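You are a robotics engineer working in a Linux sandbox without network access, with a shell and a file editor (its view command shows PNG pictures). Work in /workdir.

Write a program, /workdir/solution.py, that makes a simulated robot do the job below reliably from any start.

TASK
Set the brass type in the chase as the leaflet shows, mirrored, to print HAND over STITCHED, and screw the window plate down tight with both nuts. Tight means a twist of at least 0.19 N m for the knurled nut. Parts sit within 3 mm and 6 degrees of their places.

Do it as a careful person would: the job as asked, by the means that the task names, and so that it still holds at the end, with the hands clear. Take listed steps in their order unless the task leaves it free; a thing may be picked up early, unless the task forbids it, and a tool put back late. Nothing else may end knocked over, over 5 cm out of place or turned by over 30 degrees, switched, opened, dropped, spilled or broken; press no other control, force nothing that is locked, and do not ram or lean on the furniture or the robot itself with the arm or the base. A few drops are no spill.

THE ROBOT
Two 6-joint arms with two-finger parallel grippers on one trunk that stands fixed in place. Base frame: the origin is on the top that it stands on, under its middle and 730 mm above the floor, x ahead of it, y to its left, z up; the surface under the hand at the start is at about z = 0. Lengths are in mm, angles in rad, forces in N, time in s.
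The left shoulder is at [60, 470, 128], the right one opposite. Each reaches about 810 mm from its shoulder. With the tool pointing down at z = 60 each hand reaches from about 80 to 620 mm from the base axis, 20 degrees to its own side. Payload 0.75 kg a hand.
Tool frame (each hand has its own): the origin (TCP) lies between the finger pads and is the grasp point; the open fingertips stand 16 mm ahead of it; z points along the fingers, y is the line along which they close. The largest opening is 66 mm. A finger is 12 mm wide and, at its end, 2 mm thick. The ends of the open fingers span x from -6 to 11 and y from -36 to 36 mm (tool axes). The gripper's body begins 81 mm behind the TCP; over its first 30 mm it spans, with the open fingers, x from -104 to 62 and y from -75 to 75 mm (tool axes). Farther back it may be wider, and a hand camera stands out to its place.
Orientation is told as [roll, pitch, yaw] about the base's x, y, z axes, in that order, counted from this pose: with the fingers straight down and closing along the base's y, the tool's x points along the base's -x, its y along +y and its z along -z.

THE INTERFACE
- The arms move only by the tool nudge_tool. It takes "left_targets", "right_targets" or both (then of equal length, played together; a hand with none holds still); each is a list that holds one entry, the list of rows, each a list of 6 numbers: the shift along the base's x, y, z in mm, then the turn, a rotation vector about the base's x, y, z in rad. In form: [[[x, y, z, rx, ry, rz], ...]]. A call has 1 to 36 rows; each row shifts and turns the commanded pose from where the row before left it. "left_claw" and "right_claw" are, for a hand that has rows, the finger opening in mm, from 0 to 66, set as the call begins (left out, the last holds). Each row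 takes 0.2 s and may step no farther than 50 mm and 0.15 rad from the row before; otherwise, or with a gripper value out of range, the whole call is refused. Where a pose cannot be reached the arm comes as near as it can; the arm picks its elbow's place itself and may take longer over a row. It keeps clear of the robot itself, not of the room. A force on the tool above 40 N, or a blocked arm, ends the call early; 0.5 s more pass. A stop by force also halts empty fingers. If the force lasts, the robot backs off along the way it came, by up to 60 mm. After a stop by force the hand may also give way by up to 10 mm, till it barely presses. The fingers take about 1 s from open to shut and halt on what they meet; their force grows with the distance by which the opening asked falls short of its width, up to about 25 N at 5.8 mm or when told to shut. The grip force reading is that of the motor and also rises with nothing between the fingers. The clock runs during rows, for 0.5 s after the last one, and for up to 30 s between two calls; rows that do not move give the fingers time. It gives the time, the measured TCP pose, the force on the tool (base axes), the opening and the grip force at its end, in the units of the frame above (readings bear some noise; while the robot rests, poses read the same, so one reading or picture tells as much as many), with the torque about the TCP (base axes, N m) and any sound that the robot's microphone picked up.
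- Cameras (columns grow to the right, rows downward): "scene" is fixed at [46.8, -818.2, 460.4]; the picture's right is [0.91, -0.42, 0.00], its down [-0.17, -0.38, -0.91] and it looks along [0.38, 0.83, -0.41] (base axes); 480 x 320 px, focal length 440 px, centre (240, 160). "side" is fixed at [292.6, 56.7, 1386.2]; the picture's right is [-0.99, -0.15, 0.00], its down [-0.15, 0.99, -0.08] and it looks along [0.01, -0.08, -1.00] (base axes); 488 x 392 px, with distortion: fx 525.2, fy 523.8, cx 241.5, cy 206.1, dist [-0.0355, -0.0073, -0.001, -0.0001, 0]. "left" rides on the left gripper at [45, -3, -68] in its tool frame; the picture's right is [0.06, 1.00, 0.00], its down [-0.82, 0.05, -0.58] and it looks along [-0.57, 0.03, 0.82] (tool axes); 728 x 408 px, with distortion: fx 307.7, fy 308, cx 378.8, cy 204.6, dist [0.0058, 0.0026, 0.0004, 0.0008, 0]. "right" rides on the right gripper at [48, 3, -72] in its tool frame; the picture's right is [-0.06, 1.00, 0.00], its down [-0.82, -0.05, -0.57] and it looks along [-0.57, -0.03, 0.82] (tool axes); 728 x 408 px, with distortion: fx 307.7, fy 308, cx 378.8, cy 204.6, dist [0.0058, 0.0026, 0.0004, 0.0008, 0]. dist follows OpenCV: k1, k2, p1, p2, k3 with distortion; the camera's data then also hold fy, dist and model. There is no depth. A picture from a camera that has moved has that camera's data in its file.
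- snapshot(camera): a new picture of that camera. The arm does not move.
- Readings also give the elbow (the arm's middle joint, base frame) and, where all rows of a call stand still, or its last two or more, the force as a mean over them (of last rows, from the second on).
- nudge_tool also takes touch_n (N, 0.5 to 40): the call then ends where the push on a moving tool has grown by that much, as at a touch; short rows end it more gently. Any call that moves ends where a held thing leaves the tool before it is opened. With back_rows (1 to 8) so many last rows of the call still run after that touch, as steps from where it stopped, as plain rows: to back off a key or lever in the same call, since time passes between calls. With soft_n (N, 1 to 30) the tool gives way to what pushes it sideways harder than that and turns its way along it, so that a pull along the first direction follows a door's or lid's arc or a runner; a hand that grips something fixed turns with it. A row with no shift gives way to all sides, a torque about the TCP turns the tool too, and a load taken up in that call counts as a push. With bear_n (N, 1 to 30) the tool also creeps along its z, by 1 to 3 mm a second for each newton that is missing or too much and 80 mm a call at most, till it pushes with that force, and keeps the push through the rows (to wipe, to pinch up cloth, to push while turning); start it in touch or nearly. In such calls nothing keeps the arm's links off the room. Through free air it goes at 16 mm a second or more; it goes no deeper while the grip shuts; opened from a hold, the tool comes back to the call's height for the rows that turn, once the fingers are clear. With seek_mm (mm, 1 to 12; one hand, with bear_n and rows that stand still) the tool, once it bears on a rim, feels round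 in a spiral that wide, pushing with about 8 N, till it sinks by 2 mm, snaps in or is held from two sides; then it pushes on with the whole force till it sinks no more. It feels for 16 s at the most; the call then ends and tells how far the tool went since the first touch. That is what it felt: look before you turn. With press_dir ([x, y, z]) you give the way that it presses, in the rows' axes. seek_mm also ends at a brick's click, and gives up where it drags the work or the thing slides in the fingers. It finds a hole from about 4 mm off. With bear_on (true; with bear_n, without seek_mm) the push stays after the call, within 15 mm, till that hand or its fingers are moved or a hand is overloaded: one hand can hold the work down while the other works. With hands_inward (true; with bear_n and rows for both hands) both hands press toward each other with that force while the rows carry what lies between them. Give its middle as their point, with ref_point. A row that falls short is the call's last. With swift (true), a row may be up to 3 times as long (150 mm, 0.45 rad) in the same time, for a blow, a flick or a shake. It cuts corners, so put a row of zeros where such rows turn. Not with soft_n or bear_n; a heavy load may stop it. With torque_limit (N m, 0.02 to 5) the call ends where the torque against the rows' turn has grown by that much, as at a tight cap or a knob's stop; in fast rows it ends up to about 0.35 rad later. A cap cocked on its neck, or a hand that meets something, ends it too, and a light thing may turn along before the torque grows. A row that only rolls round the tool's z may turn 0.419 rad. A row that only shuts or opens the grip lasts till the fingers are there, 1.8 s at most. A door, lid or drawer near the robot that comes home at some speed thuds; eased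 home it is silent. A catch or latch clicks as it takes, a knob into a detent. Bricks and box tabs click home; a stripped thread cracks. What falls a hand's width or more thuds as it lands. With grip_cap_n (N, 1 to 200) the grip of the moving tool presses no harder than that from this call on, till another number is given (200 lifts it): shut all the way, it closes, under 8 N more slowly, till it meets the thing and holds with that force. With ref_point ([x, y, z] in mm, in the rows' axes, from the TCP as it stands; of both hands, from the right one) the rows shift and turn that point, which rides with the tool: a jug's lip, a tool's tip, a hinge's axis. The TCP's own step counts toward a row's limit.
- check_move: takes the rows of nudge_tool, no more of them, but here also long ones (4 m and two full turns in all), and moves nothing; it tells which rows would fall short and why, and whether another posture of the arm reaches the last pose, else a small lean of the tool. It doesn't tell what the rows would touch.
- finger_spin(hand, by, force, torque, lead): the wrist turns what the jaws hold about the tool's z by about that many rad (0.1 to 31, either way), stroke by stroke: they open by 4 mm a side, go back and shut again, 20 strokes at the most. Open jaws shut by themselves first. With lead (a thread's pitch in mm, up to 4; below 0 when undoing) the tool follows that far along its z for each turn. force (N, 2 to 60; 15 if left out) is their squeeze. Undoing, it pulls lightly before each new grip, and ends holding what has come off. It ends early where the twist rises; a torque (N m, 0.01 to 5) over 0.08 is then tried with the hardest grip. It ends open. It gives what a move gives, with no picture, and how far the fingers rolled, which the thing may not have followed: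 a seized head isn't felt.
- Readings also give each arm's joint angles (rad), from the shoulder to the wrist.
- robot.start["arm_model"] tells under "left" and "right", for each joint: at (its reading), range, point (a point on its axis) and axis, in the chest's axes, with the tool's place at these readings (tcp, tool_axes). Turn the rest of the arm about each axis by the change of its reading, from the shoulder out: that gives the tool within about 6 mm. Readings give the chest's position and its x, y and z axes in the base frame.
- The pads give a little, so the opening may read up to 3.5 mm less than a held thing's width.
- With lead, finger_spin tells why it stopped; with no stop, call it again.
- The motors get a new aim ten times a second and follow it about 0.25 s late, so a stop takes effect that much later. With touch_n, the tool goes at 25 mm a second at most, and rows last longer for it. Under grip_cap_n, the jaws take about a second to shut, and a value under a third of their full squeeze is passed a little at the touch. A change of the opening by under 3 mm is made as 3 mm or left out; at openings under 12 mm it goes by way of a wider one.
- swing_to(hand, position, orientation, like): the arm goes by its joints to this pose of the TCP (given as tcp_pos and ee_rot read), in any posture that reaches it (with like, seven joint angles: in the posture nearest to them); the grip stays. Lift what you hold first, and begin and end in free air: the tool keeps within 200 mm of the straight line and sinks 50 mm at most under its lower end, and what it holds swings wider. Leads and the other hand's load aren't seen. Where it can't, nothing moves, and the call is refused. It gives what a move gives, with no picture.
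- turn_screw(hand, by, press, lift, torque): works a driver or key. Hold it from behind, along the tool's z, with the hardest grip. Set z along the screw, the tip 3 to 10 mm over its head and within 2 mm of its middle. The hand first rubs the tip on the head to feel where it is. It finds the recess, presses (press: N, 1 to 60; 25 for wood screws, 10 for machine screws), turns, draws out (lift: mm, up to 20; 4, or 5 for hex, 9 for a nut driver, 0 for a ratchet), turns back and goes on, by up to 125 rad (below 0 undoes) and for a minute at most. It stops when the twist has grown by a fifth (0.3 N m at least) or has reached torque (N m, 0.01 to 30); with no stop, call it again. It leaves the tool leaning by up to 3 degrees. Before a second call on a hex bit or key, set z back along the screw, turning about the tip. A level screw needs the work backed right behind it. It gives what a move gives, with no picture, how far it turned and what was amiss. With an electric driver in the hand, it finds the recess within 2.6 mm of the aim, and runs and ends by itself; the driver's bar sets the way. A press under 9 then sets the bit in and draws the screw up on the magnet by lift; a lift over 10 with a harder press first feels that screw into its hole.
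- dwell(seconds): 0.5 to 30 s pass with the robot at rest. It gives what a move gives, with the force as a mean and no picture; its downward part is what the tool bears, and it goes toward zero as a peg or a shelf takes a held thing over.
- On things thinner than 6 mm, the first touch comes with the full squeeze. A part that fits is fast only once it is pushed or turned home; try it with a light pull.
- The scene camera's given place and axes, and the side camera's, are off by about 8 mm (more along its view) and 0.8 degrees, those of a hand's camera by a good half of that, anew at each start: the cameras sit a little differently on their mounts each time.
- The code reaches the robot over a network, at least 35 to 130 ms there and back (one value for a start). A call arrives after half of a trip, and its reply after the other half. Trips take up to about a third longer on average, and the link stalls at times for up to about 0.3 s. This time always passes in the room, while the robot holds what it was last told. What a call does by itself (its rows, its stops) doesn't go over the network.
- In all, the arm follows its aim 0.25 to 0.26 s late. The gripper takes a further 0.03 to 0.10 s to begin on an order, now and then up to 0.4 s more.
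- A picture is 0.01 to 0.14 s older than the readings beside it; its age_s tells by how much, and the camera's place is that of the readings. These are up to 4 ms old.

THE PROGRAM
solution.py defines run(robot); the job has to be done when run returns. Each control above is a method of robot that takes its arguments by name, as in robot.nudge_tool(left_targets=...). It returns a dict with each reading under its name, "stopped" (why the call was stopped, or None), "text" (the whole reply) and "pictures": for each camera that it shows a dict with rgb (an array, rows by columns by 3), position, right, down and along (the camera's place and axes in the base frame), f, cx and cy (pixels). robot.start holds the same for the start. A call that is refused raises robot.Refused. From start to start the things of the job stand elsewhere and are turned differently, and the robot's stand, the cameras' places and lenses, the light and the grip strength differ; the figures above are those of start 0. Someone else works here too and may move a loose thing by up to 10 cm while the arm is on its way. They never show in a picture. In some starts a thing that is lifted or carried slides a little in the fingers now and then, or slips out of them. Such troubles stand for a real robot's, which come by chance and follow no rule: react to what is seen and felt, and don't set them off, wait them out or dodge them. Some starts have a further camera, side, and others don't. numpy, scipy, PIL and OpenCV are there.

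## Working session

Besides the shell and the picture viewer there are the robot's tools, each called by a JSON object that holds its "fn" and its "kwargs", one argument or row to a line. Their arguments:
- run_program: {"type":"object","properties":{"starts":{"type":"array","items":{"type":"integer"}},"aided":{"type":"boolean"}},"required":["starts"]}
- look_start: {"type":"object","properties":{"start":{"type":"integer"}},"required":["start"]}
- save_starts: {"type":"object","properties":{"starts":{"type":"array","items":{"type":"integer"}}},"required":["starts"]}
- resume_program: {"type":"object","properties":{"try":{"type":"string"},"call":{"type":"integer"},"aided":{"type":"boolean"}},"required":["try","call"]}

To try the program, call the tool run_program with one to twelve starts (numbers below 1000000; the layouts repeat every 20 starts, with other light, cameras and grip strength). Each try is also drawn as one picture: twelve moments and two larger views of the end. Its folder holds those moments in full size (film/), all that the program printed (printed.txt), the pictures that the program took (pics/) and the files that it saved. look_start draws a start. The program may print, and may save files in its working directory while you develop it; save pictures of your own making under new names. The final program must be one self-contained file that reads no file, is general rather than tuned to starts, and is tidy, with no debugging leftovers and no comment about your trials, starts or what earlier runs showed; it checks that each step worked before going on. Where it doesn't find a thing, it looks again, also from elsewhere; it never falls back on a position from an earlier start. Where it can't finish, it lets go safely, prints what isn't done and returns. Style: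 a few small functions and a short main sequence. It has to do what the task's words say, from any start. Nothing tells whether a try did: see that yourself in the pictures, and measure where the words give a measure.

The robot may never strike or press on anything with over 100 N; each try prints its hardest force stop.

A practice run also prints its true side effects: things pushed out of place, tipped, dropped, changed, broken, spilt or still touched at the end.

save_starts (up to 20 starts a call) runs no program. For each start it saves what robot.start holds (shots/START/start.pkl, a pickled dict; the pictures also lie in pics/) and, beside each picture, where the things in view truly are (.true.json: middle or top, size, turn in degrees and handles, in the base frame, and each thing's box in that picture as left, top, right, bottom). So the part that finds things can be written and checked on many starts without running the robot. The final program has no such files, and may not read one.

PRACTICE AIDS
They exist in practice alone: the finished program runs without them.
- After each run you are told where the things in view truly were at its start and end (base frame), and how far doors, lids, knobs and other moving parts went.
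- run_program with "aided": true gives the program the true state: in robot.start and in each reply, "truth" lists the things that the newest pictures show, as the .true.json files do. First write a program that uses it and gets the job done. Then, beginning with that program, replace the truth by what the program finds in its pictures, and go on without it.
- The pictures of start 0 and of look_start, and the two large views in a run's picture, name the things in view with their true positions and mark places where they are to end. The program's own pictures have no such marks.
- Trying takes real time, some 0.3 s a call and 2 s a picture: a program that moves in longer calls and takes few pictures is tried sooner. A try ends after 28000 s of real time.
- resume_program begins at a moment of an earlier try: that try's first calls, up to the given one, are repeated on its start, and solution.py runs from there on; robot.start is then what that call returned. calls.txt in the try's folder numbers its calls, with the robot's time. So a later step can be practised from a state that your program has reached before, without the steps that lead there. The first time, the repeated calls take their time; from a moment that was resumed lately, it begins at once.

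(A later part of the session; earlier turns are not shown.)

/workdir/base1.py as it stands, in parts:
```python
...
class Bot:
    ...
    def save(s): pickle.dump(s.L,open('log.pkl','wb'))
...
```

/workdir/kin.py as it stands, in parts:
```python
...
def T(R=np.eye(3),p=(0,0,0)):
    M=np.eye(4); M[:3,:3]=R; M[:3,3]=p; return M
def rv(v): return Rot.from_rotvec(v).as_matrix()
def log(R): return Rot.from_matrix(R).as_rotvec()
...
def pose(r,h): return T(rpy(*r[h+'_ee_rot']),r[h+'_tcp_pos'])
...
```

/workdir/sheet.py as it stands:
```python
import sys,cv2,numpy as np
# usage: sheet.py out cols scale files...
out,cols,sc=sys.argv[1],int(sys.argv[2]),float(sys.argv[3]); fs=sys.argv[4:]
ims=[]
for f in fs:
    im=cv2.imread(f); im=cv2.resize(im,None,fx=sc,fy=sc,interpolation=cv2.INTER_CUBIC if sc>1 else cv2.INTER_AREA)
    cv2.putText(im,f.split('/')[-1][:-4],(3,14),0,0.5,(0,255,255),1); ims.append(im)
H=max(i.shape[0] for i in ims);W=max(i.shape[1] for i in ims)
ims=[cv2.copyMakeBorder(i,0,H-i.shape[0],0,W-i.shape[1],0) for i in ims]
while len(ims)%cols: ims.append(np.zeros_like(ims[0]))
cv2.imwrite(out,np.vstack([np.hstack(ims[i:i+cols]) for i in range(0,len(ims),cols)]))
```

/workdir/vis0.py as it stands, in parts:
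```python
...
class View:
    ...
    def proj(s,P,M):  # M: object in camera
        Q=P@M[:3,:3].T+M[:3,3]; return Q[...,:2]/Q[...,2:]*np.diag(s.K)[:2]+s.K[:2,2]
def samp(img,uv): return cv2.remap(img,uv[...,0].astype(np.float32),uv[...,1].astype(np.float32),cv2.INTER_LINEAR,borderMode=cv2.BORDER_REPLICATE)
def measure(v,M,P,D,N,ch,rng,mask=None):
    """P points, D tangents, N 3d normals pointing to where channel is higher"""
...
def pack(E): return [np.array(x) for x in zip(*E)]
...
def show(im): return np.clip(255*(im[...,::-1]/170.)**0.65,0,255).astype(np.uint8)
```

{"fn": "run_program", "kwargs": {
  "starts": [5,10,13,16],
  "aided": true
}}

```text
start 5: the program ran to its end; ended at 59 s after 74 calls; force stops 0; side effects: none; picture: runs/006_start5/film.png
truly, at the start (base frame, mm): type chase middle [250.0, 46.0, 29.0], turned -90.0 degrees; letter a block middle [320.0, 343.0, 27.0], turned 21.0 degrees; letter c block middle [276.0, 272.0, 27.0], turned -116.0 degrees; letter d block middle [313.0, 52.0, 27.0], turned 144.0 degrees; letter d block middle [210.0, 245.0, 27.0], turned 139.0 degrees; letter e block middle [270.0, 341.0, 27.0], turned 36.0 degrees; letter h block middle [289.0, 425.0, 9.0], turned -138.0 degrees; letter h block middle [320.0, 264.0, 27.0], turned -68.0 degrees; letter i block middle [343.0, 231.0, 27.0], turned 85.0 degrees; letter n block middle [372.0, 7.0, 27.0], turned 160.0 degrees; letter s block middle [285.0, -171.0, 27.0], turned -90.0 degrees; letter t block middle [287.0, -273.0, 27.0], turned 140.0 degrees; letter t block middle [247.0, -263.0, 27.0], turned -113.0 degrees; blank spacing block middle [317.0, -99.0, 25.0], turned -167.0 degrees; blank spacing block middle [350.0,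 -142.0, 25.0], turned 65.0 degrees; lozenge block middle [168.0, -326.0, 7.0], turned -106.0 degrees
truly, at the end (base frame, mm): type chase middle [250.0, 46.0, 29.0], turned -90.0 degrees; letter a block middle [320.0, 343.0, 27.0], turned 21.0 degrees; letter c block middle [276.0, 272.0, 27.0], turned -116.0 degrees; letter d block middle [313.0, 52.0, 27.0], turned 144.0 degrees; letter d block middle [210.0, 245.0, 27.0], turned 139.0 degrees; letter e block middle [270.0, 341.0, 27.0], turned 36.0 degrees; letter h block middle [289.0, 425.0, 9.0], turned -138.0 degrees; letter h block middle [320.0, 264.0, 27.0], turned -68.0 degrees; letter i block middle [343.0, 231.0, 27.0], turned 85.0 degrees; letter n block middle [372.0, 7.0, 27.0], turned 160.0 degrees; letter s block middle [285.0, -171.0, 27.0], turned -90.0 degrees; letter t block middle [287.0, -273.0, 27.0], turned 140.0 degrees; letter t block middle [247.0, -263.0, 27.0], turned -113.0 degrees; blank spacing block middle [317.0, -99.0, 25.0], turned -167.0 degrees; blank spacing block middle [350.0, -142.0, 25.0], turned 65.0 degrees; lozenge block middle [168.0, -326.0, 7.0], turned -106.0 degrees

start 10: the program ran to its end; ended at 60 s after 74 calls; force stops 0; side effects: none; picture: runs/006_start10/film.png
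truly, at the start (base frame, mm): type chase middle [250.0, 46.0, 29.0], turned -90.0 degrees; letter a block middle [240.0, 358.0, 27.0], turned -169.0 degrees; letter c block middle [313.0, 367.0, 27.0], turned 92.0 degrees; letter d block middle [349.0, 122.0, 27.0], turned 71.0 degrees; letter d block middle [355.0, -77.0, 27.0], turned 103.0 degrees; letter e block middle [326.0, 281.0, 27.0], turned 11.0 degrees; letter h block middle [365.0, 296.0, 27.0], turned -42.0 degrees; letter h block middle [347.0, 215.0, 27.0], turned 157.0 degrees; letter i block middle [316.0, 84.0, 27.0], turned 128.0 degrees; letter n block middle [231.0, -104.0, 27.0], turned -81.0 degrees; letter s block middle [378.0, -118.0, 27.0], turned 103.0 degrees; letter t block middle [361.0, -279.0, 27.0], turned 14.0 degrees; letter t block middle [341.0, -235.0, 27.0], turned -62.0 degrees; blank spacing block middle [310.0, -91.0, 25.0], turned -164.0 degrees; blank spacing block middle [361.0, -24.0, 25.0], turned -150.0 degrees; lozenge block middle [377.0, -189.0, 27.0], turned 54.0 degrees
truly, at the end (base frame, mm): type chase middle [250.0, 46.0, 29.0], turned -90.0 degrees; letter a block middle [240.0, 358.0, 27.0], turned -169.0 degrees; letter c block middle [313.0, 367.0, 27.0], turned 92.0 degrees; letter d block middle [355.0, -77.0, 27.0], turned 103.0 degrees; letter e block middle [326.0, 281.0, 27.0], turned 11.0 degrees; letter h block middle [365.0, 296.0, 27.0], turned -42.0 degrees; letter i block middle [316.0, 84.0, 27.0], turned 128.0 degrees; letter n block middle [231.0, -104.0, 27.0], turned -81.0 degrees; letter s block middle [378.0, -118.0, 27.0], turned 103.0 degrees; letter t block middle [361.0, -279.0, 27.0], turned 14.0 degrees; letter t block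 middle [341.0, -235.0, 27.0], turned -62.0 degrees; blank spacing block middle [310.0, -91.0, 25.0], turned -164.0 degrees; blank spacing block middle [361.0, -24.0, 25.0], turned -150.0 degrees; lozenge block middle [377.0, -189.0, 27.0], turned 54.0 degrees; lozenge block middle [190.0, -313.0, 12.0], turned -98.0 degrees; window plate middle [150.0, 46.0, 30.0], turned -90.0 degrees

start 13: the program ran to its end; ended at 64 s after 74 calls; force stops 0; side effects: none; picture: runs/006_start13/film.png
truly, at the start (base frame, mm): type chase middle [254.0, 57.0, 29.0], turned -91.0 degrees; letter a block middle [376.0, 393.0, 27.0], turned 146.0 degrees; letter c block middle [331.0, 389.0, 27.0], turned 107.0 degrees; letter d block middle [377.0, 230.0, 27.0], turned 49.0 degrees; letter d block middle [356.0, 44.0, 27.0], turned 23.0 degrees; letter e block middle [275.0, 398.0, 27.0], turned 55.0 degrees; letter h block middle [359.0, 290.0, 27.0], turned -165.0 degrees; letter h block middle [261.0, 215.0, 27.0], turned 17.0 degrees; letter i block middle [204.0, 210.0, 27.0], turned -124.0 degrees; letter n block middle [387.0, -53.0, 27.0], turned -18.0 degrees; letter s block middle [242.0, -155.0, 27.0], turned 174.0 degrees; letter t block middle [361.0, -220.0, 27.0], turned 11.0 degrees; letter t block middle [323.0, -310.0, 7.0], turned 17.0 degrees; blank spacing block middle [374.0, -161.0, 25.0], turned 73.0 degrees; blank spacing block middle [371.0, 99.0, 25.0], turned 69.0 degrees; lozenge block middle [225.0, -288.0, 27.0], turned 154.0 degrees
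truly, at the end (base frame, mm): type chase middle [254.0, 57.0, 29.0], turned -91.0 degrees; letter a block middle [376.0, 393.0, 27.0], turned 146.0 degrees; letter c block middle [331.0, 389.0, 27.0], turned 107.0 degrees; letter d block middle [377.0, 230.0, 27.0], turned 49.0 degrees; letter d block middle [356.0, 44.0, 27.0], turned 23.0 degrees; letter e block middle [275.0, 398.0, 27.0], turned 55.0 degrees; letter h block middle [359.0, 290.0, 27.0], turned -165.0 degrees; letter h block middle [261.0, 215.0, 27.0], turned 17.0 degrees; letter i block middle [204.0, 210.0, 27.0], turned -124.0 degrees; letter n block middle [387.0, -53.0, 27.0], turned -18.0 degrees; letter s block middle [242.0, -155.0, 27.0], turned 174.0 degrees; letter t block middle [361.0, -220.0, 27.0], turned 11.0 degrees; letter t block middle [323.0, -310.0, 7.0], turned 17.0 degrees; blank spacing block middle [374.0, -161.0, 25.0], turned 73.0 degrees; blank spacing block middle [371.0, 99.0, 25.0], turned 69.0 degrees; lozenge block middle [225.0, -288.0, 27.0], turned 154.0 degrees

start 16: the program ran to its end; ended at 65 s after 74 calls; force stops 0; side effects: none; picture: runs/006_start16/film.png
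truly, at the start (base frame, mm): type chase middle [425.0, 28.0, 29.0], turned -106.0 degrees; letter a block middle [413.0, 364.0, 27.0], turned 27.0 degrees; letter c block middle [483.0, 296.0, 27.0], turned -76.0 degrees; letter d block middle [316.0, 158.0, 27.0], turned 68.0 degrees; letter d block middle [356.0, 203.0, 27.0], turned -83.0 degrees; letter e block middle [452.0, 378.0, 27.0], turned -31.0 degrees; letter h block middle [394.0, 317.0, 27.0], turned -135.0 degrees; letter h block middle [296.0, 251.0, 27.0], turned -162.0 degrees; letter i block middle [315.0, 25.0, 27.0], turned -119.0 degrees; letter n block middle [382.0, -165.0, 27.0], turned 35.0 degrees; letter s block middle [469.0, -128.0, 27.0], turned -46.0 degrees; letter t block middle [387.0, -246.0, 27.0], turned -52.0 degrees; letter t block middle [373.0, -291.0, 27.0], turned -58.0 degrees; blank spacing block middle [425.0, -127.0, 25.0], turned 23.0 degrees; blank spacing block middle [325.0, -164.0, 25.0], turned -90.0 degrees; lozenge block middle [430.0, -252.0, 27.0], turned -128.0 degrees
truly, at the end (base frame, mm): type chase middle [425.0, 28.0, 29.0], turned -106.0 degrees; letter a block middle [413.0, 364.0, 27.0], turned 27.0 degrees; letter c block middle [483.0, 296.0, 27.0], turned -76.0 degrees; letter d block middle [316.0, 158.0, 27.0], turned 68.0 degrees; letter d block middle [356.0, 203.0, 27.0], turned -83.0 degrees; letter e block middle [452.0, 378.0, 27.0], turned -31.0 degrees; letter h block middle [394.0, 317.0, 27.0], turned -135.0 degrees; letter h block middle [296.0, 251.0, 27.0], turned -162.0 degrees; letter i block middle [315.0, 25.0, 27.0], turned -119.0 degrees; letter n block middle [382.0, -165.0, 27.0], turned 35.0 degrees; letter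 s block middle [469.0, -128.0, 27.0], turned -46.0 degrees; letter t block middle [387.0, -246.0, 27.0], turned -52.0 degrees; letter t block middle [373.0, -291.0, 27.0], turned -58.0 degrees; blank spacing block middle [425.0, -127.0, 25.0], turned 23.0 degrees; blank spacing block middle [325.0, -164.0, 25.0], turned -90.0 degrees; lozenge block middle [430.0, -252.0, 27.0], turned -128.0 degrees
```

```bash
cd /workdir; ls runs; du -sh runs; df -h . | tail -1
```

```text
002_start1
003_start1
004_start1
005_start1
006_start10
006_start13
006_start16
006_start5
266M	runs
/dev/vda        252G  1.7G   80G   3% /
```

```bash
cd /workdir; python3 - <<'E'
import pickle
for s in (5,10,13,16):
    L=pickle.load(open(f'runs/006_start{s}/log.pkl','rb')); seen={}
    for l in L:
        for t in l['o'].get('truth',[]):
            if 'letter' not in t['name'] and 'blank' not in t['name'] and 'chase' not in t['name']: seen[(t['name'],tuple(t['centre']))]=t
    for t in seen.values(): print(s,{k:v for k,v in t.items() if k!='box'})
E
python3 sheet.py view/a.png 3 0.85 $(ls runs/006_start5/pics/*left.png | sed -n '2,7p')  $(ls runs/006_start5/pics/*right.png | sed -n '2,7p')
```

```text
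5 {'name': 'lozenge block', 'centre': [168.0, -326.0, 7.0], 'size': [15.0, 20.0, 23.0], 'yaw': -106.0, 'tilt': 90, 'foot_top_z': [0.0, 15.0]}
10 {'name': 'lozenge block', 'centre': [377.0, -189.0, 27.0], 'size': [15.0, 20.0, 23.0], 'yaw': 54.0, 'tilt': 0, 'foot_top_z': [15.0, 38.0]}
13 {'name': 'lozenge block', 'centre': [225.0, -288.0, 27.0], 'size': [15.0, 20.0, 23.0], 'yaw': 154.0, 'tilt': 0, 'foot_top_z': [15.0, 38.0]}
16 {'name': 'lozenge block', 'centre': [430.0, -252.0, 27.0], 'size': [15.0, 20.0, 23.0], 'yaw': -128.0, 'tilt': 0, 'foot_top_z': [15.0, 38.0]}
```

View /workdir/view/a.png

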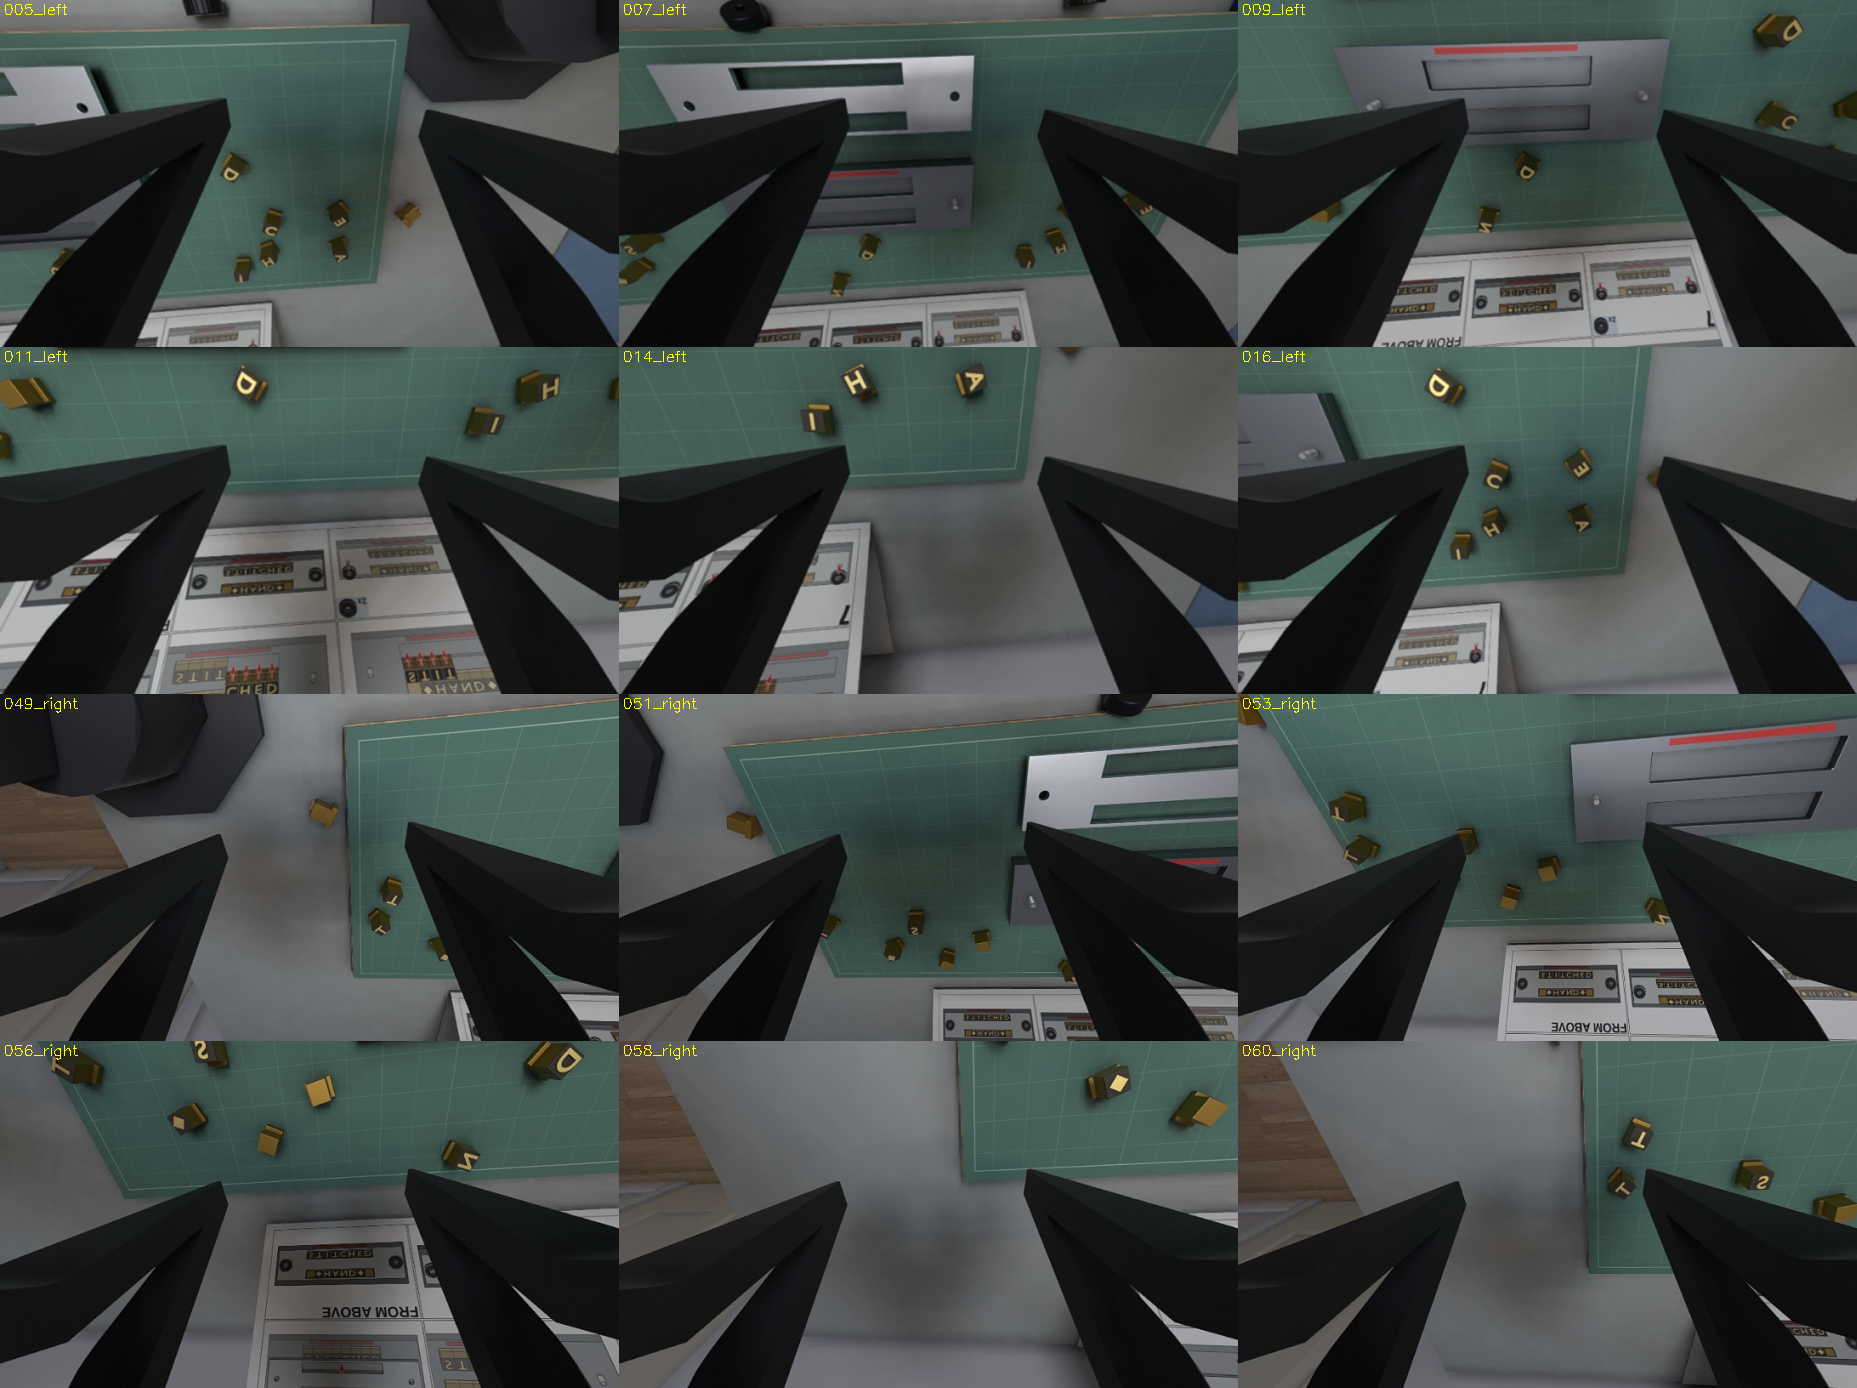

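```bash
cd /workdir; python3 - <<'E'
import pickle,cv2,numpy as np
from vis0 import *
ims=[];fi=[]
for s in (5,10,13,16):
    L=pickle.load(open(f'runs/006_start{s}/log.pkl','rb'))
    for l in L:
        if l['kind']=='snap' and 'block' in l['tag'] and s in(5,13):
            im=l['o']['pictures'][l['h']]['rgb'][30:210,290:470]; ims.append(show(cv2.resize(im,None,fx=1.3,fy=1.3,interpolation=cv2.INTER_CUBIC)))
        if l['kind']=='snap' and l['tag'] in('op66','op18') and s in (5,13): fi.append(show(l['o']['pictures'][l['h']]['rgb']))
while len(ims)%8: ims.append(ims[0]*0)
cv2.imwrite('view/a.png',np.vstack([np.hstack(ims[i:i+8]) for i in range(0,len(ims),8)]))
cv2.imwrite('view/b.png',np.vstack([np.hstack(fi[i:i+2]) for i in range(0,6,2)]))
E
```

```text
(no output)
```

View /workdir/view/a.png

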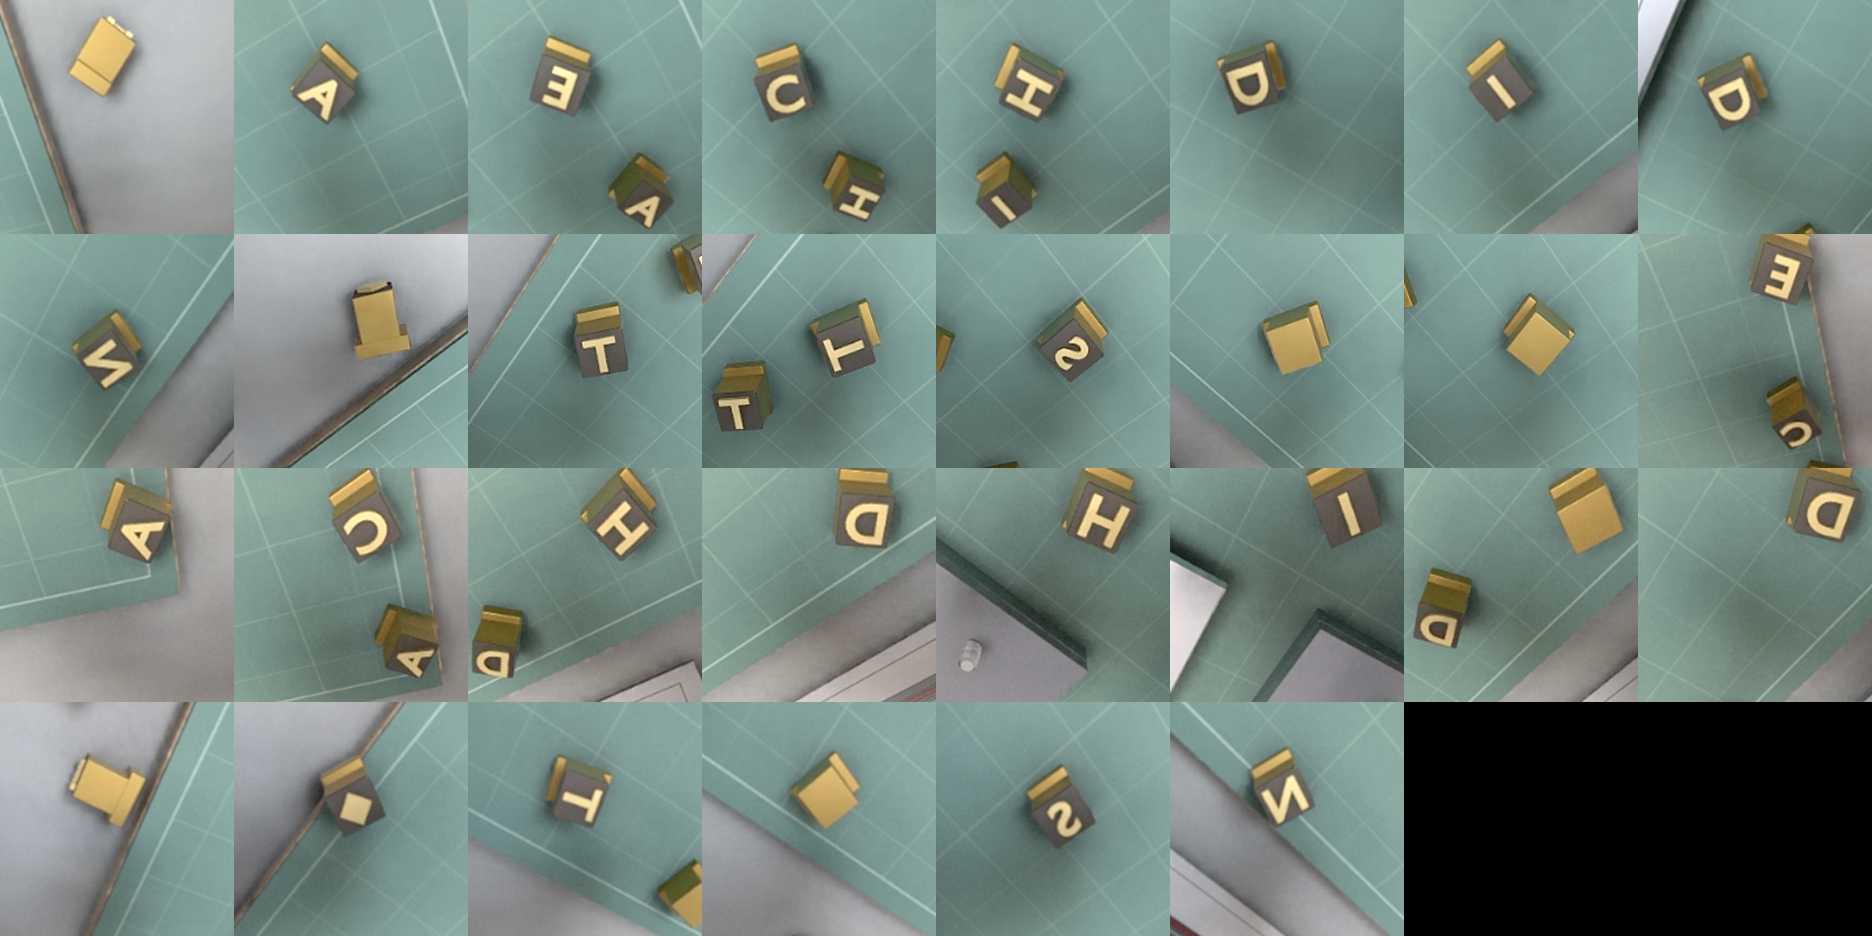

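View /workdir/view/b.png

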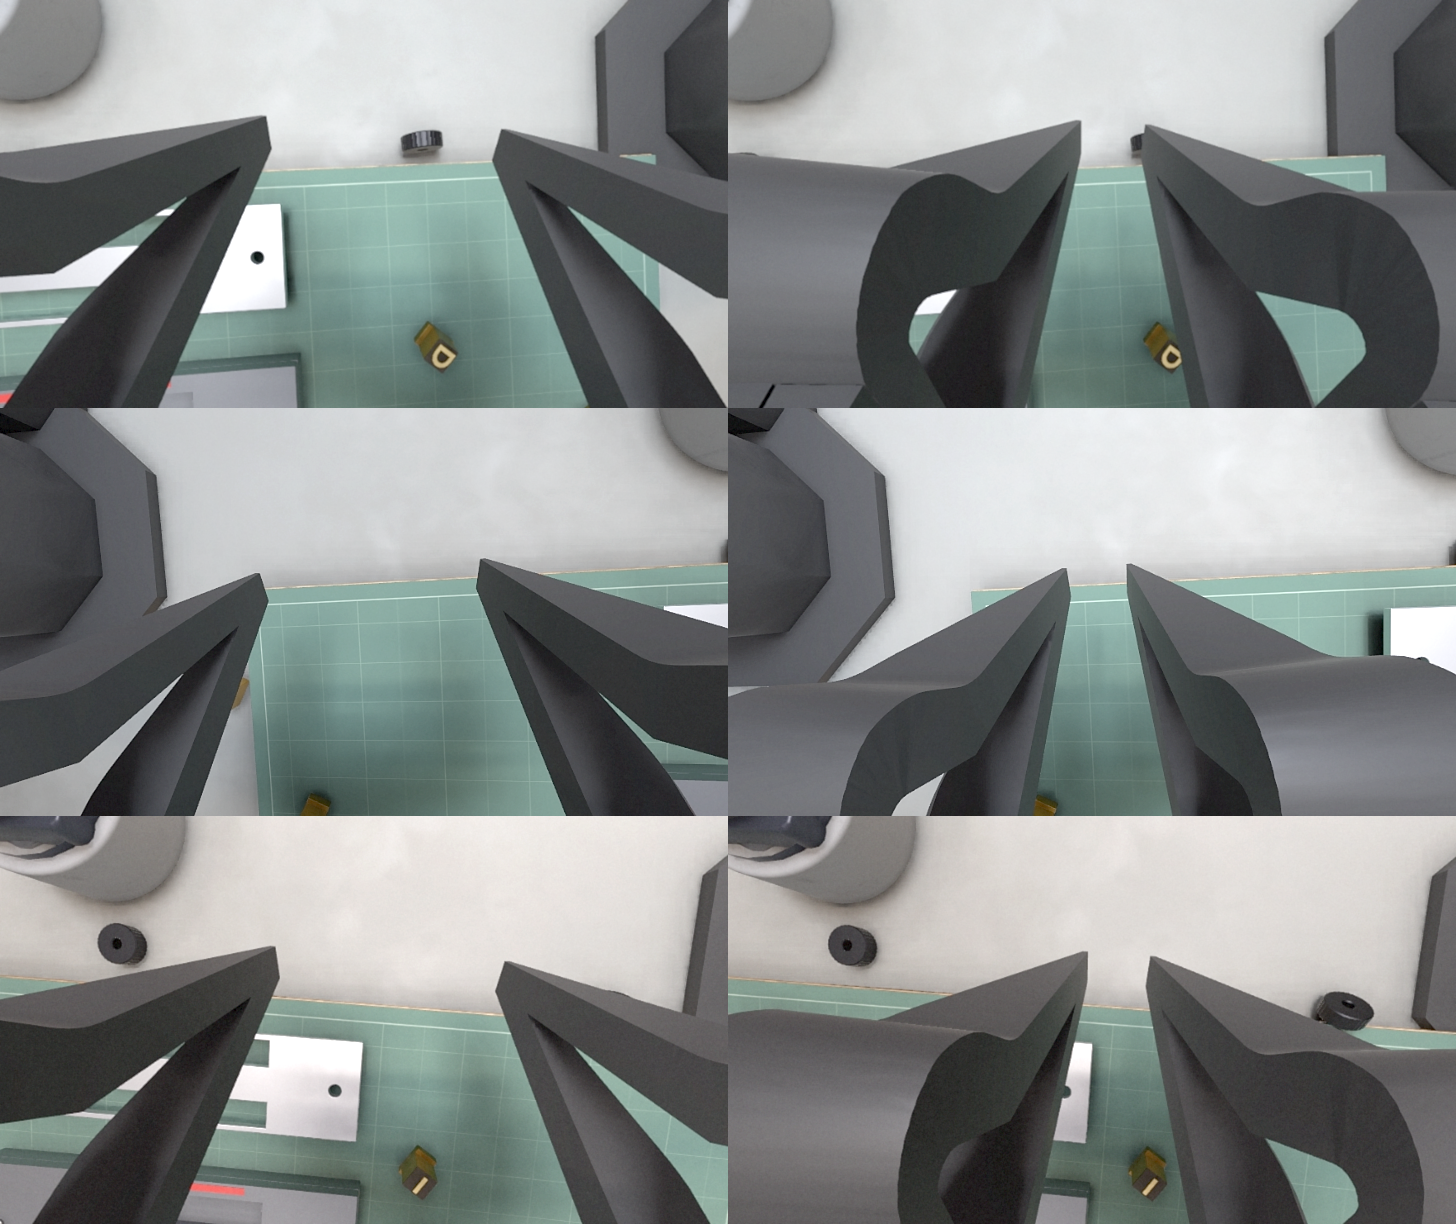

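```bash
cd /workdir; cat > f1.py <<'E'
from vis0 import *
from scipy.optimize import least_squares
def line(v,p,q,sgn):
    # refine a line between px p,q; bright side = sgn*normal
    p,q=np.array(p,float),np.array(q,float)
    for rng in(6,2):
        t=(q-p)/np.linalg.norm(q-p); n=np.array([-t[1],t[0]])*sgn
        uv=p+(q-p)*np.linspace(0,1,25)[:,None]; o=np.arange(-rng,rng+.01,.1)
        pr=samp(v.Y,uv[:,None]+n*o[:,None]); g=np.gradient(cv2.GaussianBlur(pr,(0,0),sigmaX=5,sigmaY=0.01),axis=1)
        pts=uv+n*o[np.argmax(g,1)][:,None]
        l=cv2.fitLine(pts.astype(np.float32),cv2.DIST_HUBER,0.3,1e-3,1e-3).ravel(); d,c=l[:2],l[2:]
        p,q=c+d*((p-c)@d),c+d*((q-c)@d)
    return np.cross(np.r_[p,1],np.r_[q,1])
def corners(v,thr=None):
    out=[]
    m=(cv2.GaussianBlur(v.Y,(0,0),1)<(thr or 48)).astype(np.uint8); m=cv2.morphologyEx(m,cv2.MORPH_OPEN,np.ones((3,3)))
    n,lab=cv2.connectedComponents(m)
    for s in(-1,1):
        row=lab[395]; xs=np.arange(728); c=[x for x in xs if row[x] and (x-379)*s>0]; x=min(c,key=lambda x:abs(x-379))
        ys,xs=np.nonzero(lab==row[x]); k=(abs(xs-379)<190)&((xs-379)*s>0); ys,xs=ys[k],xs[k]
        i=np.argmin(ys+0.5*s*xs); A=np.array([xs[i],ys[i]],float)
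        def inner(y): r=xs[ys==int(y)]; return np.array([r.max() if s<0 else r.min(),y],float)
        def top(x): r=ys[xs==int(x)]; return np.array([x,r.min()],float)
        l1=line(v,top(A[0]+s*10),top(A[0]+s*55),-s)
        l2=line(v,inner(A[1]+6),inner(A[1]+20),s)
        l3=line(v,inner(A[1]+45),inner(A[1]+200),s)
        a=np.cross(l1,l2); b=np.cross(l2,l3); out.append((a[:2]/a[2],b[:2]/b[2],l1,l2,l3))
    return out
if __name__=='__main__':
  R={}
  for s in (5,10,13,16):
    L=pickle.load(open(f'runs/006_start{s}/log.pkl','rb'))
    for h in('left','right'):
        obs=[];Es=[]
        for l in L:
            if l['kind']=='snap' and l['h']==h:
                v=View(l['o']['pictures'][h]); Es.append(np.linalg.inv(pose(l['rd'],h))@v.C)
                if l['tag'].startswith('op'):
                    c=corners(v,0.62*np.median(v.Y[:60,250:500])); obs.append((l['rd'][h+'_opening'],c,v))
        E=T(Rot.from_matrix([e[:3,:3] for e in Es]).mean().as_matrix(),np.mean([e[:3,3] for e in Es],0))
        def f(x):
            Rm=rv([x[6],0,x[7]])@E[:3,:3]; r=[]
            for op,c,v in obs:
                for sg,cc in zip((-1,1),c):
                    for P,uv in((np.array([x[0],x[1]+sg*(op/2+x[8]),x[2]]),cc[0]),(np.array([x[3],x[1]+sg*(op/2+x[5]),x[4]]),cc[1])):
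                        Q=Rm.T@P; r+=list(Q[:2]/Q[2]*np.diag(v.K)[:2]+v.K[:2,2]-uv)
            return np.r_[r,x[6:8]*20]
        r=least_squares(f,[-40,0,88,-50,88,0,0,0,0],loss='soft_l1',f_scale=0.3)
        print(s,h,[o[0] for o in obs],'nom',E[:3,3],log(E[:3,:3])*100,'A',r.x[:3],'B-A',r.x[3]-r.x[0],r.x[4]-r.x[2],'yoff',r.x[[8,5]],'rot',np.degrees(r.x[6:8]),'rms',np.sqrt(np.mean(r.fun**2)).round(2))
        R[s,h]=(E,r.x,[(op,c) for op,c,v in obs])
  pickle.dump(R,open('fing.pkl','wb'))
E
python3 f1.py 2>&1 | sed 's/\([0-9]\.[0-9][0-9]\)[0-9]*/\1/g'
```

```text
Traceback (most recent call last):
  File "/workdir/f1.py", line 39, in <module>
    c=corners(v,0.62*np.median(v.Y[:60,250:500])); obs.append((l['rd'][h+'_opening'],c,v))
  File "/workdir/f1.py", line 24, in corners
    l1=line(v,top(A[0]+s*10),top(A[0]+s*55),-s)
              ~~~^^^^^^^^^^^
  File "/workdir/f1.py", line 23, in top
    def top(x): r=ys[xs==int(x)]; return np.array([x,r.min()],float)
                                                     ~~~~~^^
ValueError: zero-size array to reduction operation minimum which has no identity
```

```bash
cd /workdir; sed -i 's/m=(cv2.GaussianBlur(v.Y,(0,0),1)<(thr or 48)).astype(np.uint8)/m=((cv2.GaussianBlur(v.Y,(0,0),1)<(thr or 48))\&~((v.ch["green"]>0.4)\&(v.Y>0.6*thr))).astype(np.uint8)/; s/0.62\*np.median/0.5*np.median/; s/k=(abs(xs-379)<190)/k=(abs(xs-379)<260)\&(ys>80)/' f1.py; python3 f1.py 2>&1 | sed 's/\([0-9]\.[0-9][0-9]\)[0-9]*/\1/g'
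```

```text
Traceback (most recent call last):
  File "/workdir/f1.py", line 39, in <module>
    c=corners(v,0.5*np.median(v.Y[:60,250:500])); obs.append((l['rd'][h+'_opening'],c,v))
  File "/workdir/f1.py", line 24, in corners
    l1=line(v,top(A[0]+s*10),top(A[0]+s*55),-s)
              ~~~^^^^^^^^^^^
  File "/workdir/f1.py", line 23, in top
    def top(x): r=ys[xs==int(x)]; return np.array([x,r.min()],float)
                                                     ~~~~~^^
ValueError: zero-size array to reduction operation minimum which has no identity
```

```bash
cd /workdir; python3 - <<'E'
s=open('f1.py').read()
a=s.index("        ys,xs=np.nonzero(lab"); b=s.index("        l1=line")
s=s[:a]+"""        tr={}; y=395
        while True:
            w=[u for u in range(x-3,x+4) if m[y,u]]
            if not w: break
            x=max(w) if s<0 else min(w); tr[y]=x; y-=1
        A=np.array([x,y+1.])
        def inner(y): return np.array([tr[int(y)],y],float)
        def top(x):
            y=int(A[1])-2
            while not m[y,int(x)]: y+=1
            return np.array([x,y],float)
"""+s[b:]
s=s.replace("top(A[0]+s*10),top(A[0]+s*55)","top(A[0]+s*8),top(A[0]+s*45)").replace("inner(A[1]+6),inner(A[1]+20)","inner(A[1]+8),inner(A[1]+22)")
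s=s.replace("c=corners(v,0.5*np.median(v.Y[:60,250:500])); obs","\n                    try: c=corners(v,0.45*np.median(v.Y[:60,250:500]))\n                    except Exception as e: print('skip',l['tag']); continue\n                    obs").replace("                    \n","")
open('f1.py','w').write(s)
E
python3 f1.py 2>&1 | sed 's/\([0-9]\.[0-9][0-9]\)[0-9]*/\1/g'
```

```text
skip op66
skip op40
skip op18
5 left [] nom [ 47.67  -2.51 -71.74] [-49.   -46.23 145.87] A [-40.   0.  88.] B-A -10.0 0.0 yoff [0. 0.] rot [0. 0.] rms 0.0
skip op66
skip op40
skip op18
5 right [] nom [ 47.35   3.41 -71.61] [-46.85 -49.85 157.29] A [-40.   0.  88.] B-A -10.0 0.0 yoff [0. 0.] rot [0. 0.] rms 0.0
skip op66
skip op40
skip op18
10 left [] nom [ 47.88  -2.89 -71.66] [-48.88 -46.21 145.94] A [-40.   0.  88.] B-A -10.0 0.0 yoff [0. 0.] rot [0. 0.] rms 0.0
skip op66
10 right [39.9, 18.2] nom [ 47.78   3.25 -71.58] [-46.77 -49.72 157.4 ] A [-34.19  -0.52  85.82] B-A -10.31 -0.18 yoff [-0.21 -0.31] rot [-0.6   0.48] rms 0.27
skip op66
skip op40
skip op18
13 left [] nom [ 47.2   -3.33 -71.71] [-49.04 -46.19 145.92] A [-40.   0.  88.] B-A -10.0 0.0 yoff [0. 0.] rot [0. 0.] rms 0.0
skip op66
skip op40
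13 right [17.9] nom [ 47.53   2.41 -71.56] [-46.92 -49.81 157.3 ] A [  40.42    2.68 -108.14] B-A 6.52 13.39 yoff [-20.3  -18.86] rot [-0.53  0.74] rms 0.26
skip op66
skip op40
skip op18
16 left [] nom [ 47.18  -3.35 -71.7 ] [-49.09 -46.11 146.07] A [-40.   0.  88.] B-A -10.0 0.0 yoff [0. 0.] rot [0. 0.] rms 0.0
skip op40
skip op18
16 right [66.0] nom [ 47.46   2.47 -71.55] [-46.99 -49.73 157.35] A [-36.84  -7.93  89.81] B-A -9.74 -1.16 yoff [0.88 0.24] rot [-0.15  0.14] rms 0.03
```

```bash
cd /workdir; python3 - <<'E'
from vis0 import *
ims=[]
for s in (5,10,13,16):
    L=pickle.load(open(f'runs/006_start{s}/log.pkl','rb'))
    for l in L:
        if l['kind']=='snap' and l['tag']=='op40':
            v=View(l['o']['pictures'][l['h']]); t=np.median(v.Y[:60,250:500]); print(s,t,v.Y[200,200],v.Y[160,260],v.Y[300,379],v.rgb[300,379],v.rgb[30,379],v.rgb[300,220])
            ims.append(cv2.resize(((v.Y<0.4*t)*255).astype(np.uint8),None,fx=.4,fy=.4))
cv2.imwrite('view/a.png',np.vstack([np.hstack(ims[:4]),np.hstack(ims[4:])]))
E
```

```text
5 149.62401 19.727201 24.869867 69.66807 [55 79 74] [147 149 150] [17 16 17]
5 136.89168 123.63727 122.99337 67.36755 [54 77 72] [136 138 140] [ 9  8 10]
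10 136.3347 15.930028 45.46845 58.568344 [48 66 63] [142 140 143] [20 19 20]
10 120.82772 35.75496 38.18864 64.92661 [59 75 67] [132 122 116] [12 10  9]
13 143.26056 35.10203 42.406567 48.47777 [41 54 50] [152 147 143] [8 7 7]
13 129.78012 29.209175 41.696606 67.7147 [53 76 72] [129 130 135] [12 11 11]
16 114.18549 29.443304 32.215885 80.80665 [79 83 82] [114 116 114] [6 6 6]
16 125.20459 36.45628 41.375523 75.42354 [73 75 76] [124 125 123] [26 26 29]
```

View /workdir/view/a.png

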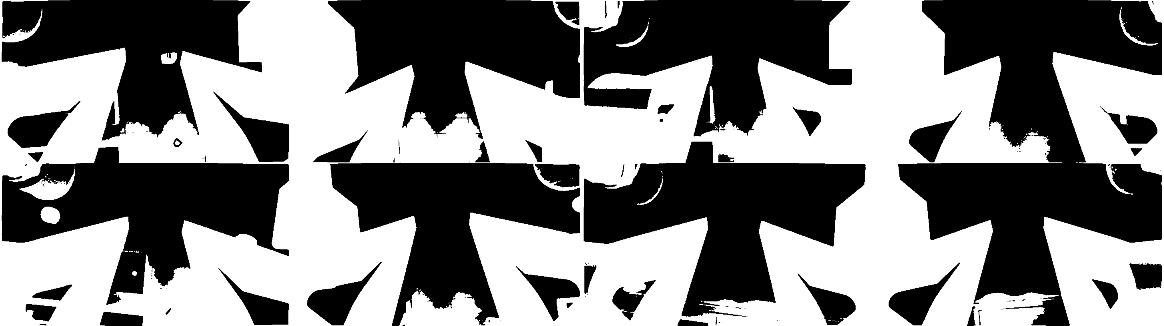

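```bash
cd /workdir; cat > f2.py <<'E'
from vis0 import *
from scipy.optimize import least_squares
NOM={'left':T(rv([-0.4900,-0.4618,1.4594]),[47.6,-2.9,-71.7]),'right':T(rv([-0.4688,-0.4977,1.5735]),[47.6,2.9,-71.6])}
def fmodel(g,op):
    # g: yA,dxB,dzB,yB,dx1,dy1,dx3,dy3  (A is at x=0,z=0)
    E=[]
    for s in(-1,1):
        m=np.array([1,s,1.]); A=np.array([0,op/2+g[0],0]); B=np.array([g[1],op/2+g[3],g[2]])
        for a,b,n,k,u0 in((A,A+[g[4],g[5],-12],(1,0.5,1),14,0.15),(A,B,(0,-1,0.0),10,0.2),(B,B+[g[6],g[7],-30],(0,-1,0),24,0.1)):
            d=(b-a)/np.linalg.norm(b-a)
            E+=[((a+(b-a)*u)*m,d*m,np.array(n)*m,'Y') for u in np.linspace(u0,0.85 if k==10 else 1,k)]
    return pack(E)
def Mof(h,x): # finger frame in camera; x: A relative to the camera in tool axes, rot
    Rm=rv(x[3:])@NOM[h][:3,:3]; return T(Rm.T,Rm.T@x[:3])
def coarse(v,h,g,op):
    P,D,N,ch=fmodel(g,op); P=P[::2];N=N[::2]; Y=cv2.GaussianBlur(v.ch['lum'],(0,0),1.5); best=None
    G=np.stack(np.meshgrid(np.arange(-52,-20,1.),np.arange(-16,17,1.),np.arange(70,110,1.5)),-1).reshape(-1,1,3)
    M=T(NOM[h][:3,:3].T)
    sc=np.minimum(samp(Y,v.proj(P+G+N*0.9,M))-samp(Y,v.proj(P+G-N*0.9,M)),0.5).mean(1)
    return np.r_[G[sc.argmax(),0],0,0,0],sc.max()
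if __name__=='__main__':
  D={}
  for s in (5,10,13,16):
    L=pickle.load(open(f'runs/006_start{s}/log.pkl','rb'))
    for l in L:
        if l['kind']=='snap' and l['tag'].startswith('op'):
            v=View(l['o']['pictures'][l['h']]); v.ch['Y']=v.Y/100; D.setdefault((s,l['h']),[]).append((l['rd'][l['h']+'_opening'],v))
  # initial lines from picked pixels
  v=D[5,'left'][0][1]; x=np.array([-40,3,87,0,0,0.])
  def f(y):
      M=Mof('left',np.r_[y[:3],0,0,0]); r=[]
      for s,A,B,a,b in((-1,(265,116),(270,148),(100,143),(200,305)),(1,(501,129),(493,160),(640,178),(560,318))):
          m=np.array([1,s,1]); A3=np.array([0,33,0.]);B3=np.array([-10,33,-.3])
          r+=list(v.proj(A3*m,M)-A)+list(v.proj(B3*m,M)-B)
          for p,d,u in((A3,[y[3],y[4],-12],a),(B3,[y[5],y[6],-30],b)):
              p0,p1=v.proj(p*m,M),v.proj((p+d)*m,M); t=(p1-p0)/np.linalg.norm(p1-p0); w=u-p0; r.append(t[0]*w[1]-t[1]*w[0])
      return np.r_[r,y[6]*3,y[3]*.3]
  y=least_squares(f,[-40,3,87,0,8,0,0]).x; print(y); g=np.array([0,-10,-.3,0,y[3],y[4],y[5],y[6]])
  keys=list(D); X={k:coarse(D[k][0][1],k[1],g,D[k][0][0])[0] for k in keys}
  for rng in(6,4,2,2):
    obs={k:[measure(v,Mof(k[1],X[k]),*fmodel(g,op),rng) for op,v in D[k]] for k in keys}
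    def f(z):
        r=[]
        for j,k in enumerate(keys):
            x=z[8+6*j:14+6*j]; r.append(x[3:]*60)
            for (op,v),(tg,n,ok,b) in zip(D[k],obs[k]): r.append(((v.proj(fmodel(z[:8],op)[0],Mof(k[1],x))-tg)*n).sum(1)[ok])
        return np.concatenate(r)
    r=least_squares(f,np.concatenate([g]+[X[k] for k in keys]),loss='cauchy',f_scale=0.3*rng/2,x_scale='jac',max_nfev=8); g=r.x[:8]
    for j,k in enumerate(keys): X[k]=r.x[8+6*j:14+6*j]
    print(g,np.median(abs(r.fun)))
  for k in keys: print(k,X[k][:3]+NOM[k[1]][:3,3],np.degrees(X[k][3:]))
  np.save('fg.npy',g); A=[]
  for s in range(20):
    st=pickle.load(open(f'shots/{s}/start.pkl','rb'))
    for h in('left','right'):
        v=View(st['pictures'][h]); x,sc=coarse(v,h,g,66); A.append(x[:3]+(np.linalg.inv(pose(st,h))@v.C)[:3,3]); 
        if sc<0.4: print('weak',s,h,sc)
  A=np.array(A); print(A.mean(0),A.std(0),A.min(0),A.max(0))
E
time python3 f2.py
```

```text
[-30.35   3.55  83.48  -5.24  33.88  -4.56  -0.21]
[ -0.04 -10.7    0.6    0.3   -5.27  33.23  -5.71   0.86] 0.6049761836824132
[ -0.31 -10.85   1.52  -0.08  -4.64  28.95 -10.24   2.8 ] 0.20236951932171643
[ -0.26 -10.94   1.55  -0.    -4.49  28.59 -10.44   2.89] 0.16400650194852723
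[  0.01 -10.28   0.18  -0.11  15.05 -36.86 -11.04   3.12] 0.12130342094685762
(5, 'left') [17.51  0.87 12.09] [-0.29  0.02  0.28]
(5, 'right') [ 6.35 -2.58 11.34] [-0.3  -0.58  0.26]
(10, 'left') [ 5.36  1.15 26.41] [ 0.03 -0.06  0.33]
(10, 'right') [12.49  2.22 14.9 ] [-0.39 -0.23  0.31]
(13, 'left') [13.44  2.06 11.63] [ 0.39  0.11 -0.06]
(13, 'right') [15.09  0.71 13.33] [-0.21 -0.37 -0.08]
(16, 'left') [11.37 -0.23 14.45] [-0.02 -0.02  0.02]
(16, 'right') [11.04 -4.65 15.55] [-0.21 -0.42 -0.12]
weak 0 left 0.37004355
weak 0 right 0.35475233
weak 1 left 0.36449614
weak 1 right 0.37038937
weak 2 left 0.36123154
weak 2 right 0.3704805
weak 3 left 0.376781
weak 3 right 0.36932907
weak 4 left 0.34106144
weak 4 right 0.35286355
weak 5 left 0.34854758
weak 5 right 0.3490943
weak 6 left 0.33004123
weak 6 right 0.34659472
weak 7 left 0.34569287
weak 7 right 0.34794605
weak 8 left 0.35859552
weak 8 right 0.3615028
weak 9 left 0.354439
weak 9 right 0.33555433
weak 10 left 0.36612546
weak 10 right 0.3328905
weak 11 left 0.3724456
weak 11 right 0.33909807
weak 12 left 0.34137627
weak 12 right 0.3608191
weak 13 left 0.35249463
weak 13 right 0.36487237
weak 14 left 0.37476066
weak 14 right 0.37341917
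weak 15 left 0.37512505
weak 15 right 0.3725694
weak 16 left 0.37110758
weak 16 right 0.36835375
weak 17 left 0.34357405
weak 17 right 0.36852264
weak 18 left 0.35721436
weak 18 right 0.3528386
weak 19 left 0.36447534
weak 19 right 0.35070443
[ 9.49 -0.12 15.1 ] [4.5  2.5  5.55] [ 0.3  -5.81  5.8 ] [21.6   8.28 29.38]
real	0m17.444s
user	0m18.516s
sys	0m1.080s
```

```bash
cd /workdir; python3 - <<'E'
s=open('f2.py').read()
s=s.replace("A+[g[4],g[5],-12]","A+[g[4],g[5],-25]").replace("((A3,[y[3],y[4],-12],a)","((A3,[y[3],y[4],-25],a)").replace("return np.r_[r,y[6]*3,y[3]*.3]","return np.r_[r,(y[6]-3)*3,(y[4]-4)*3]").replace("[-40,3,87,0,8,0,0]","[-40,3,87,9,4,-11,3]").replace("if sc<0.4","if sc<0.3").replace("(1,0.5,1),14","(1,0,0.4),14").replace("for rng in(6,4,2,2)","for rng in(8,6,4,2,2,2)")
open('f2.py','w').write(s)
E
time python3 f2.py
```

```text
[-30.42   3.59  83.48   5.68   4.31  -9.13   2.62]
[  0.26 -10.26  -0.63   0.03   6.     6.21  -9.82   2.64] 0.3039807548694889
[  0.2  -10.2   -0.57   0.03   5.37   9.46 -10.39   2.84] 0.1508572905426777
[  0.08 -10.23  -0.49  -0.08   4.53  12.58 -11.04   3.11] 0.11715004626406378
[  0.13 -10.18  -0.57  -0.08   4.41  12.95 -11.04   3.11] 0.10178779743197262
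[  0.13 -10.18  -0.57  -0.08   4.38  12.94 -11.1    3.12] 0.10139673767172884
[  0.13 -10.18  -0.56  -0.08   4.38  12.95 -11.1    3.12] 0.10051596345934904
(5, 'left') [17.7   1.2  12.84] [-0.38  0.28  0.06]
(5, 'right') [ 6.74 -3.26 12.09] [-0.06 -0.11  0.64]
(10, 'left') [ 5.27  1.9  27.05] [-0.17 -0.08 -0.06]
(10, 'right') [12.66  1.87 15.72] [-0.31  0.02  0.54]
(13, 'left') [13.53  2.27 12.39] [ 0.38  0.28 -0.27]
(13, 'right') [15.28  0.41 14.14] [-0.13 -0.11  0.11]
(16, 'left') [11.39  0.07 15.16] [-0.1   0.11 -0.18]
(16, 'right') [10.9  -4.82 16.17] [-0.21 -0.45  0.04]
[ 9.19 -0.12 15.89] [4.13 2.53 5.66] [ 2.3  -5.81  5.8 ] [20.6   8.28 29.38]
real	0m24.220s
user	0m26.478s
sys	0m0.972s
```

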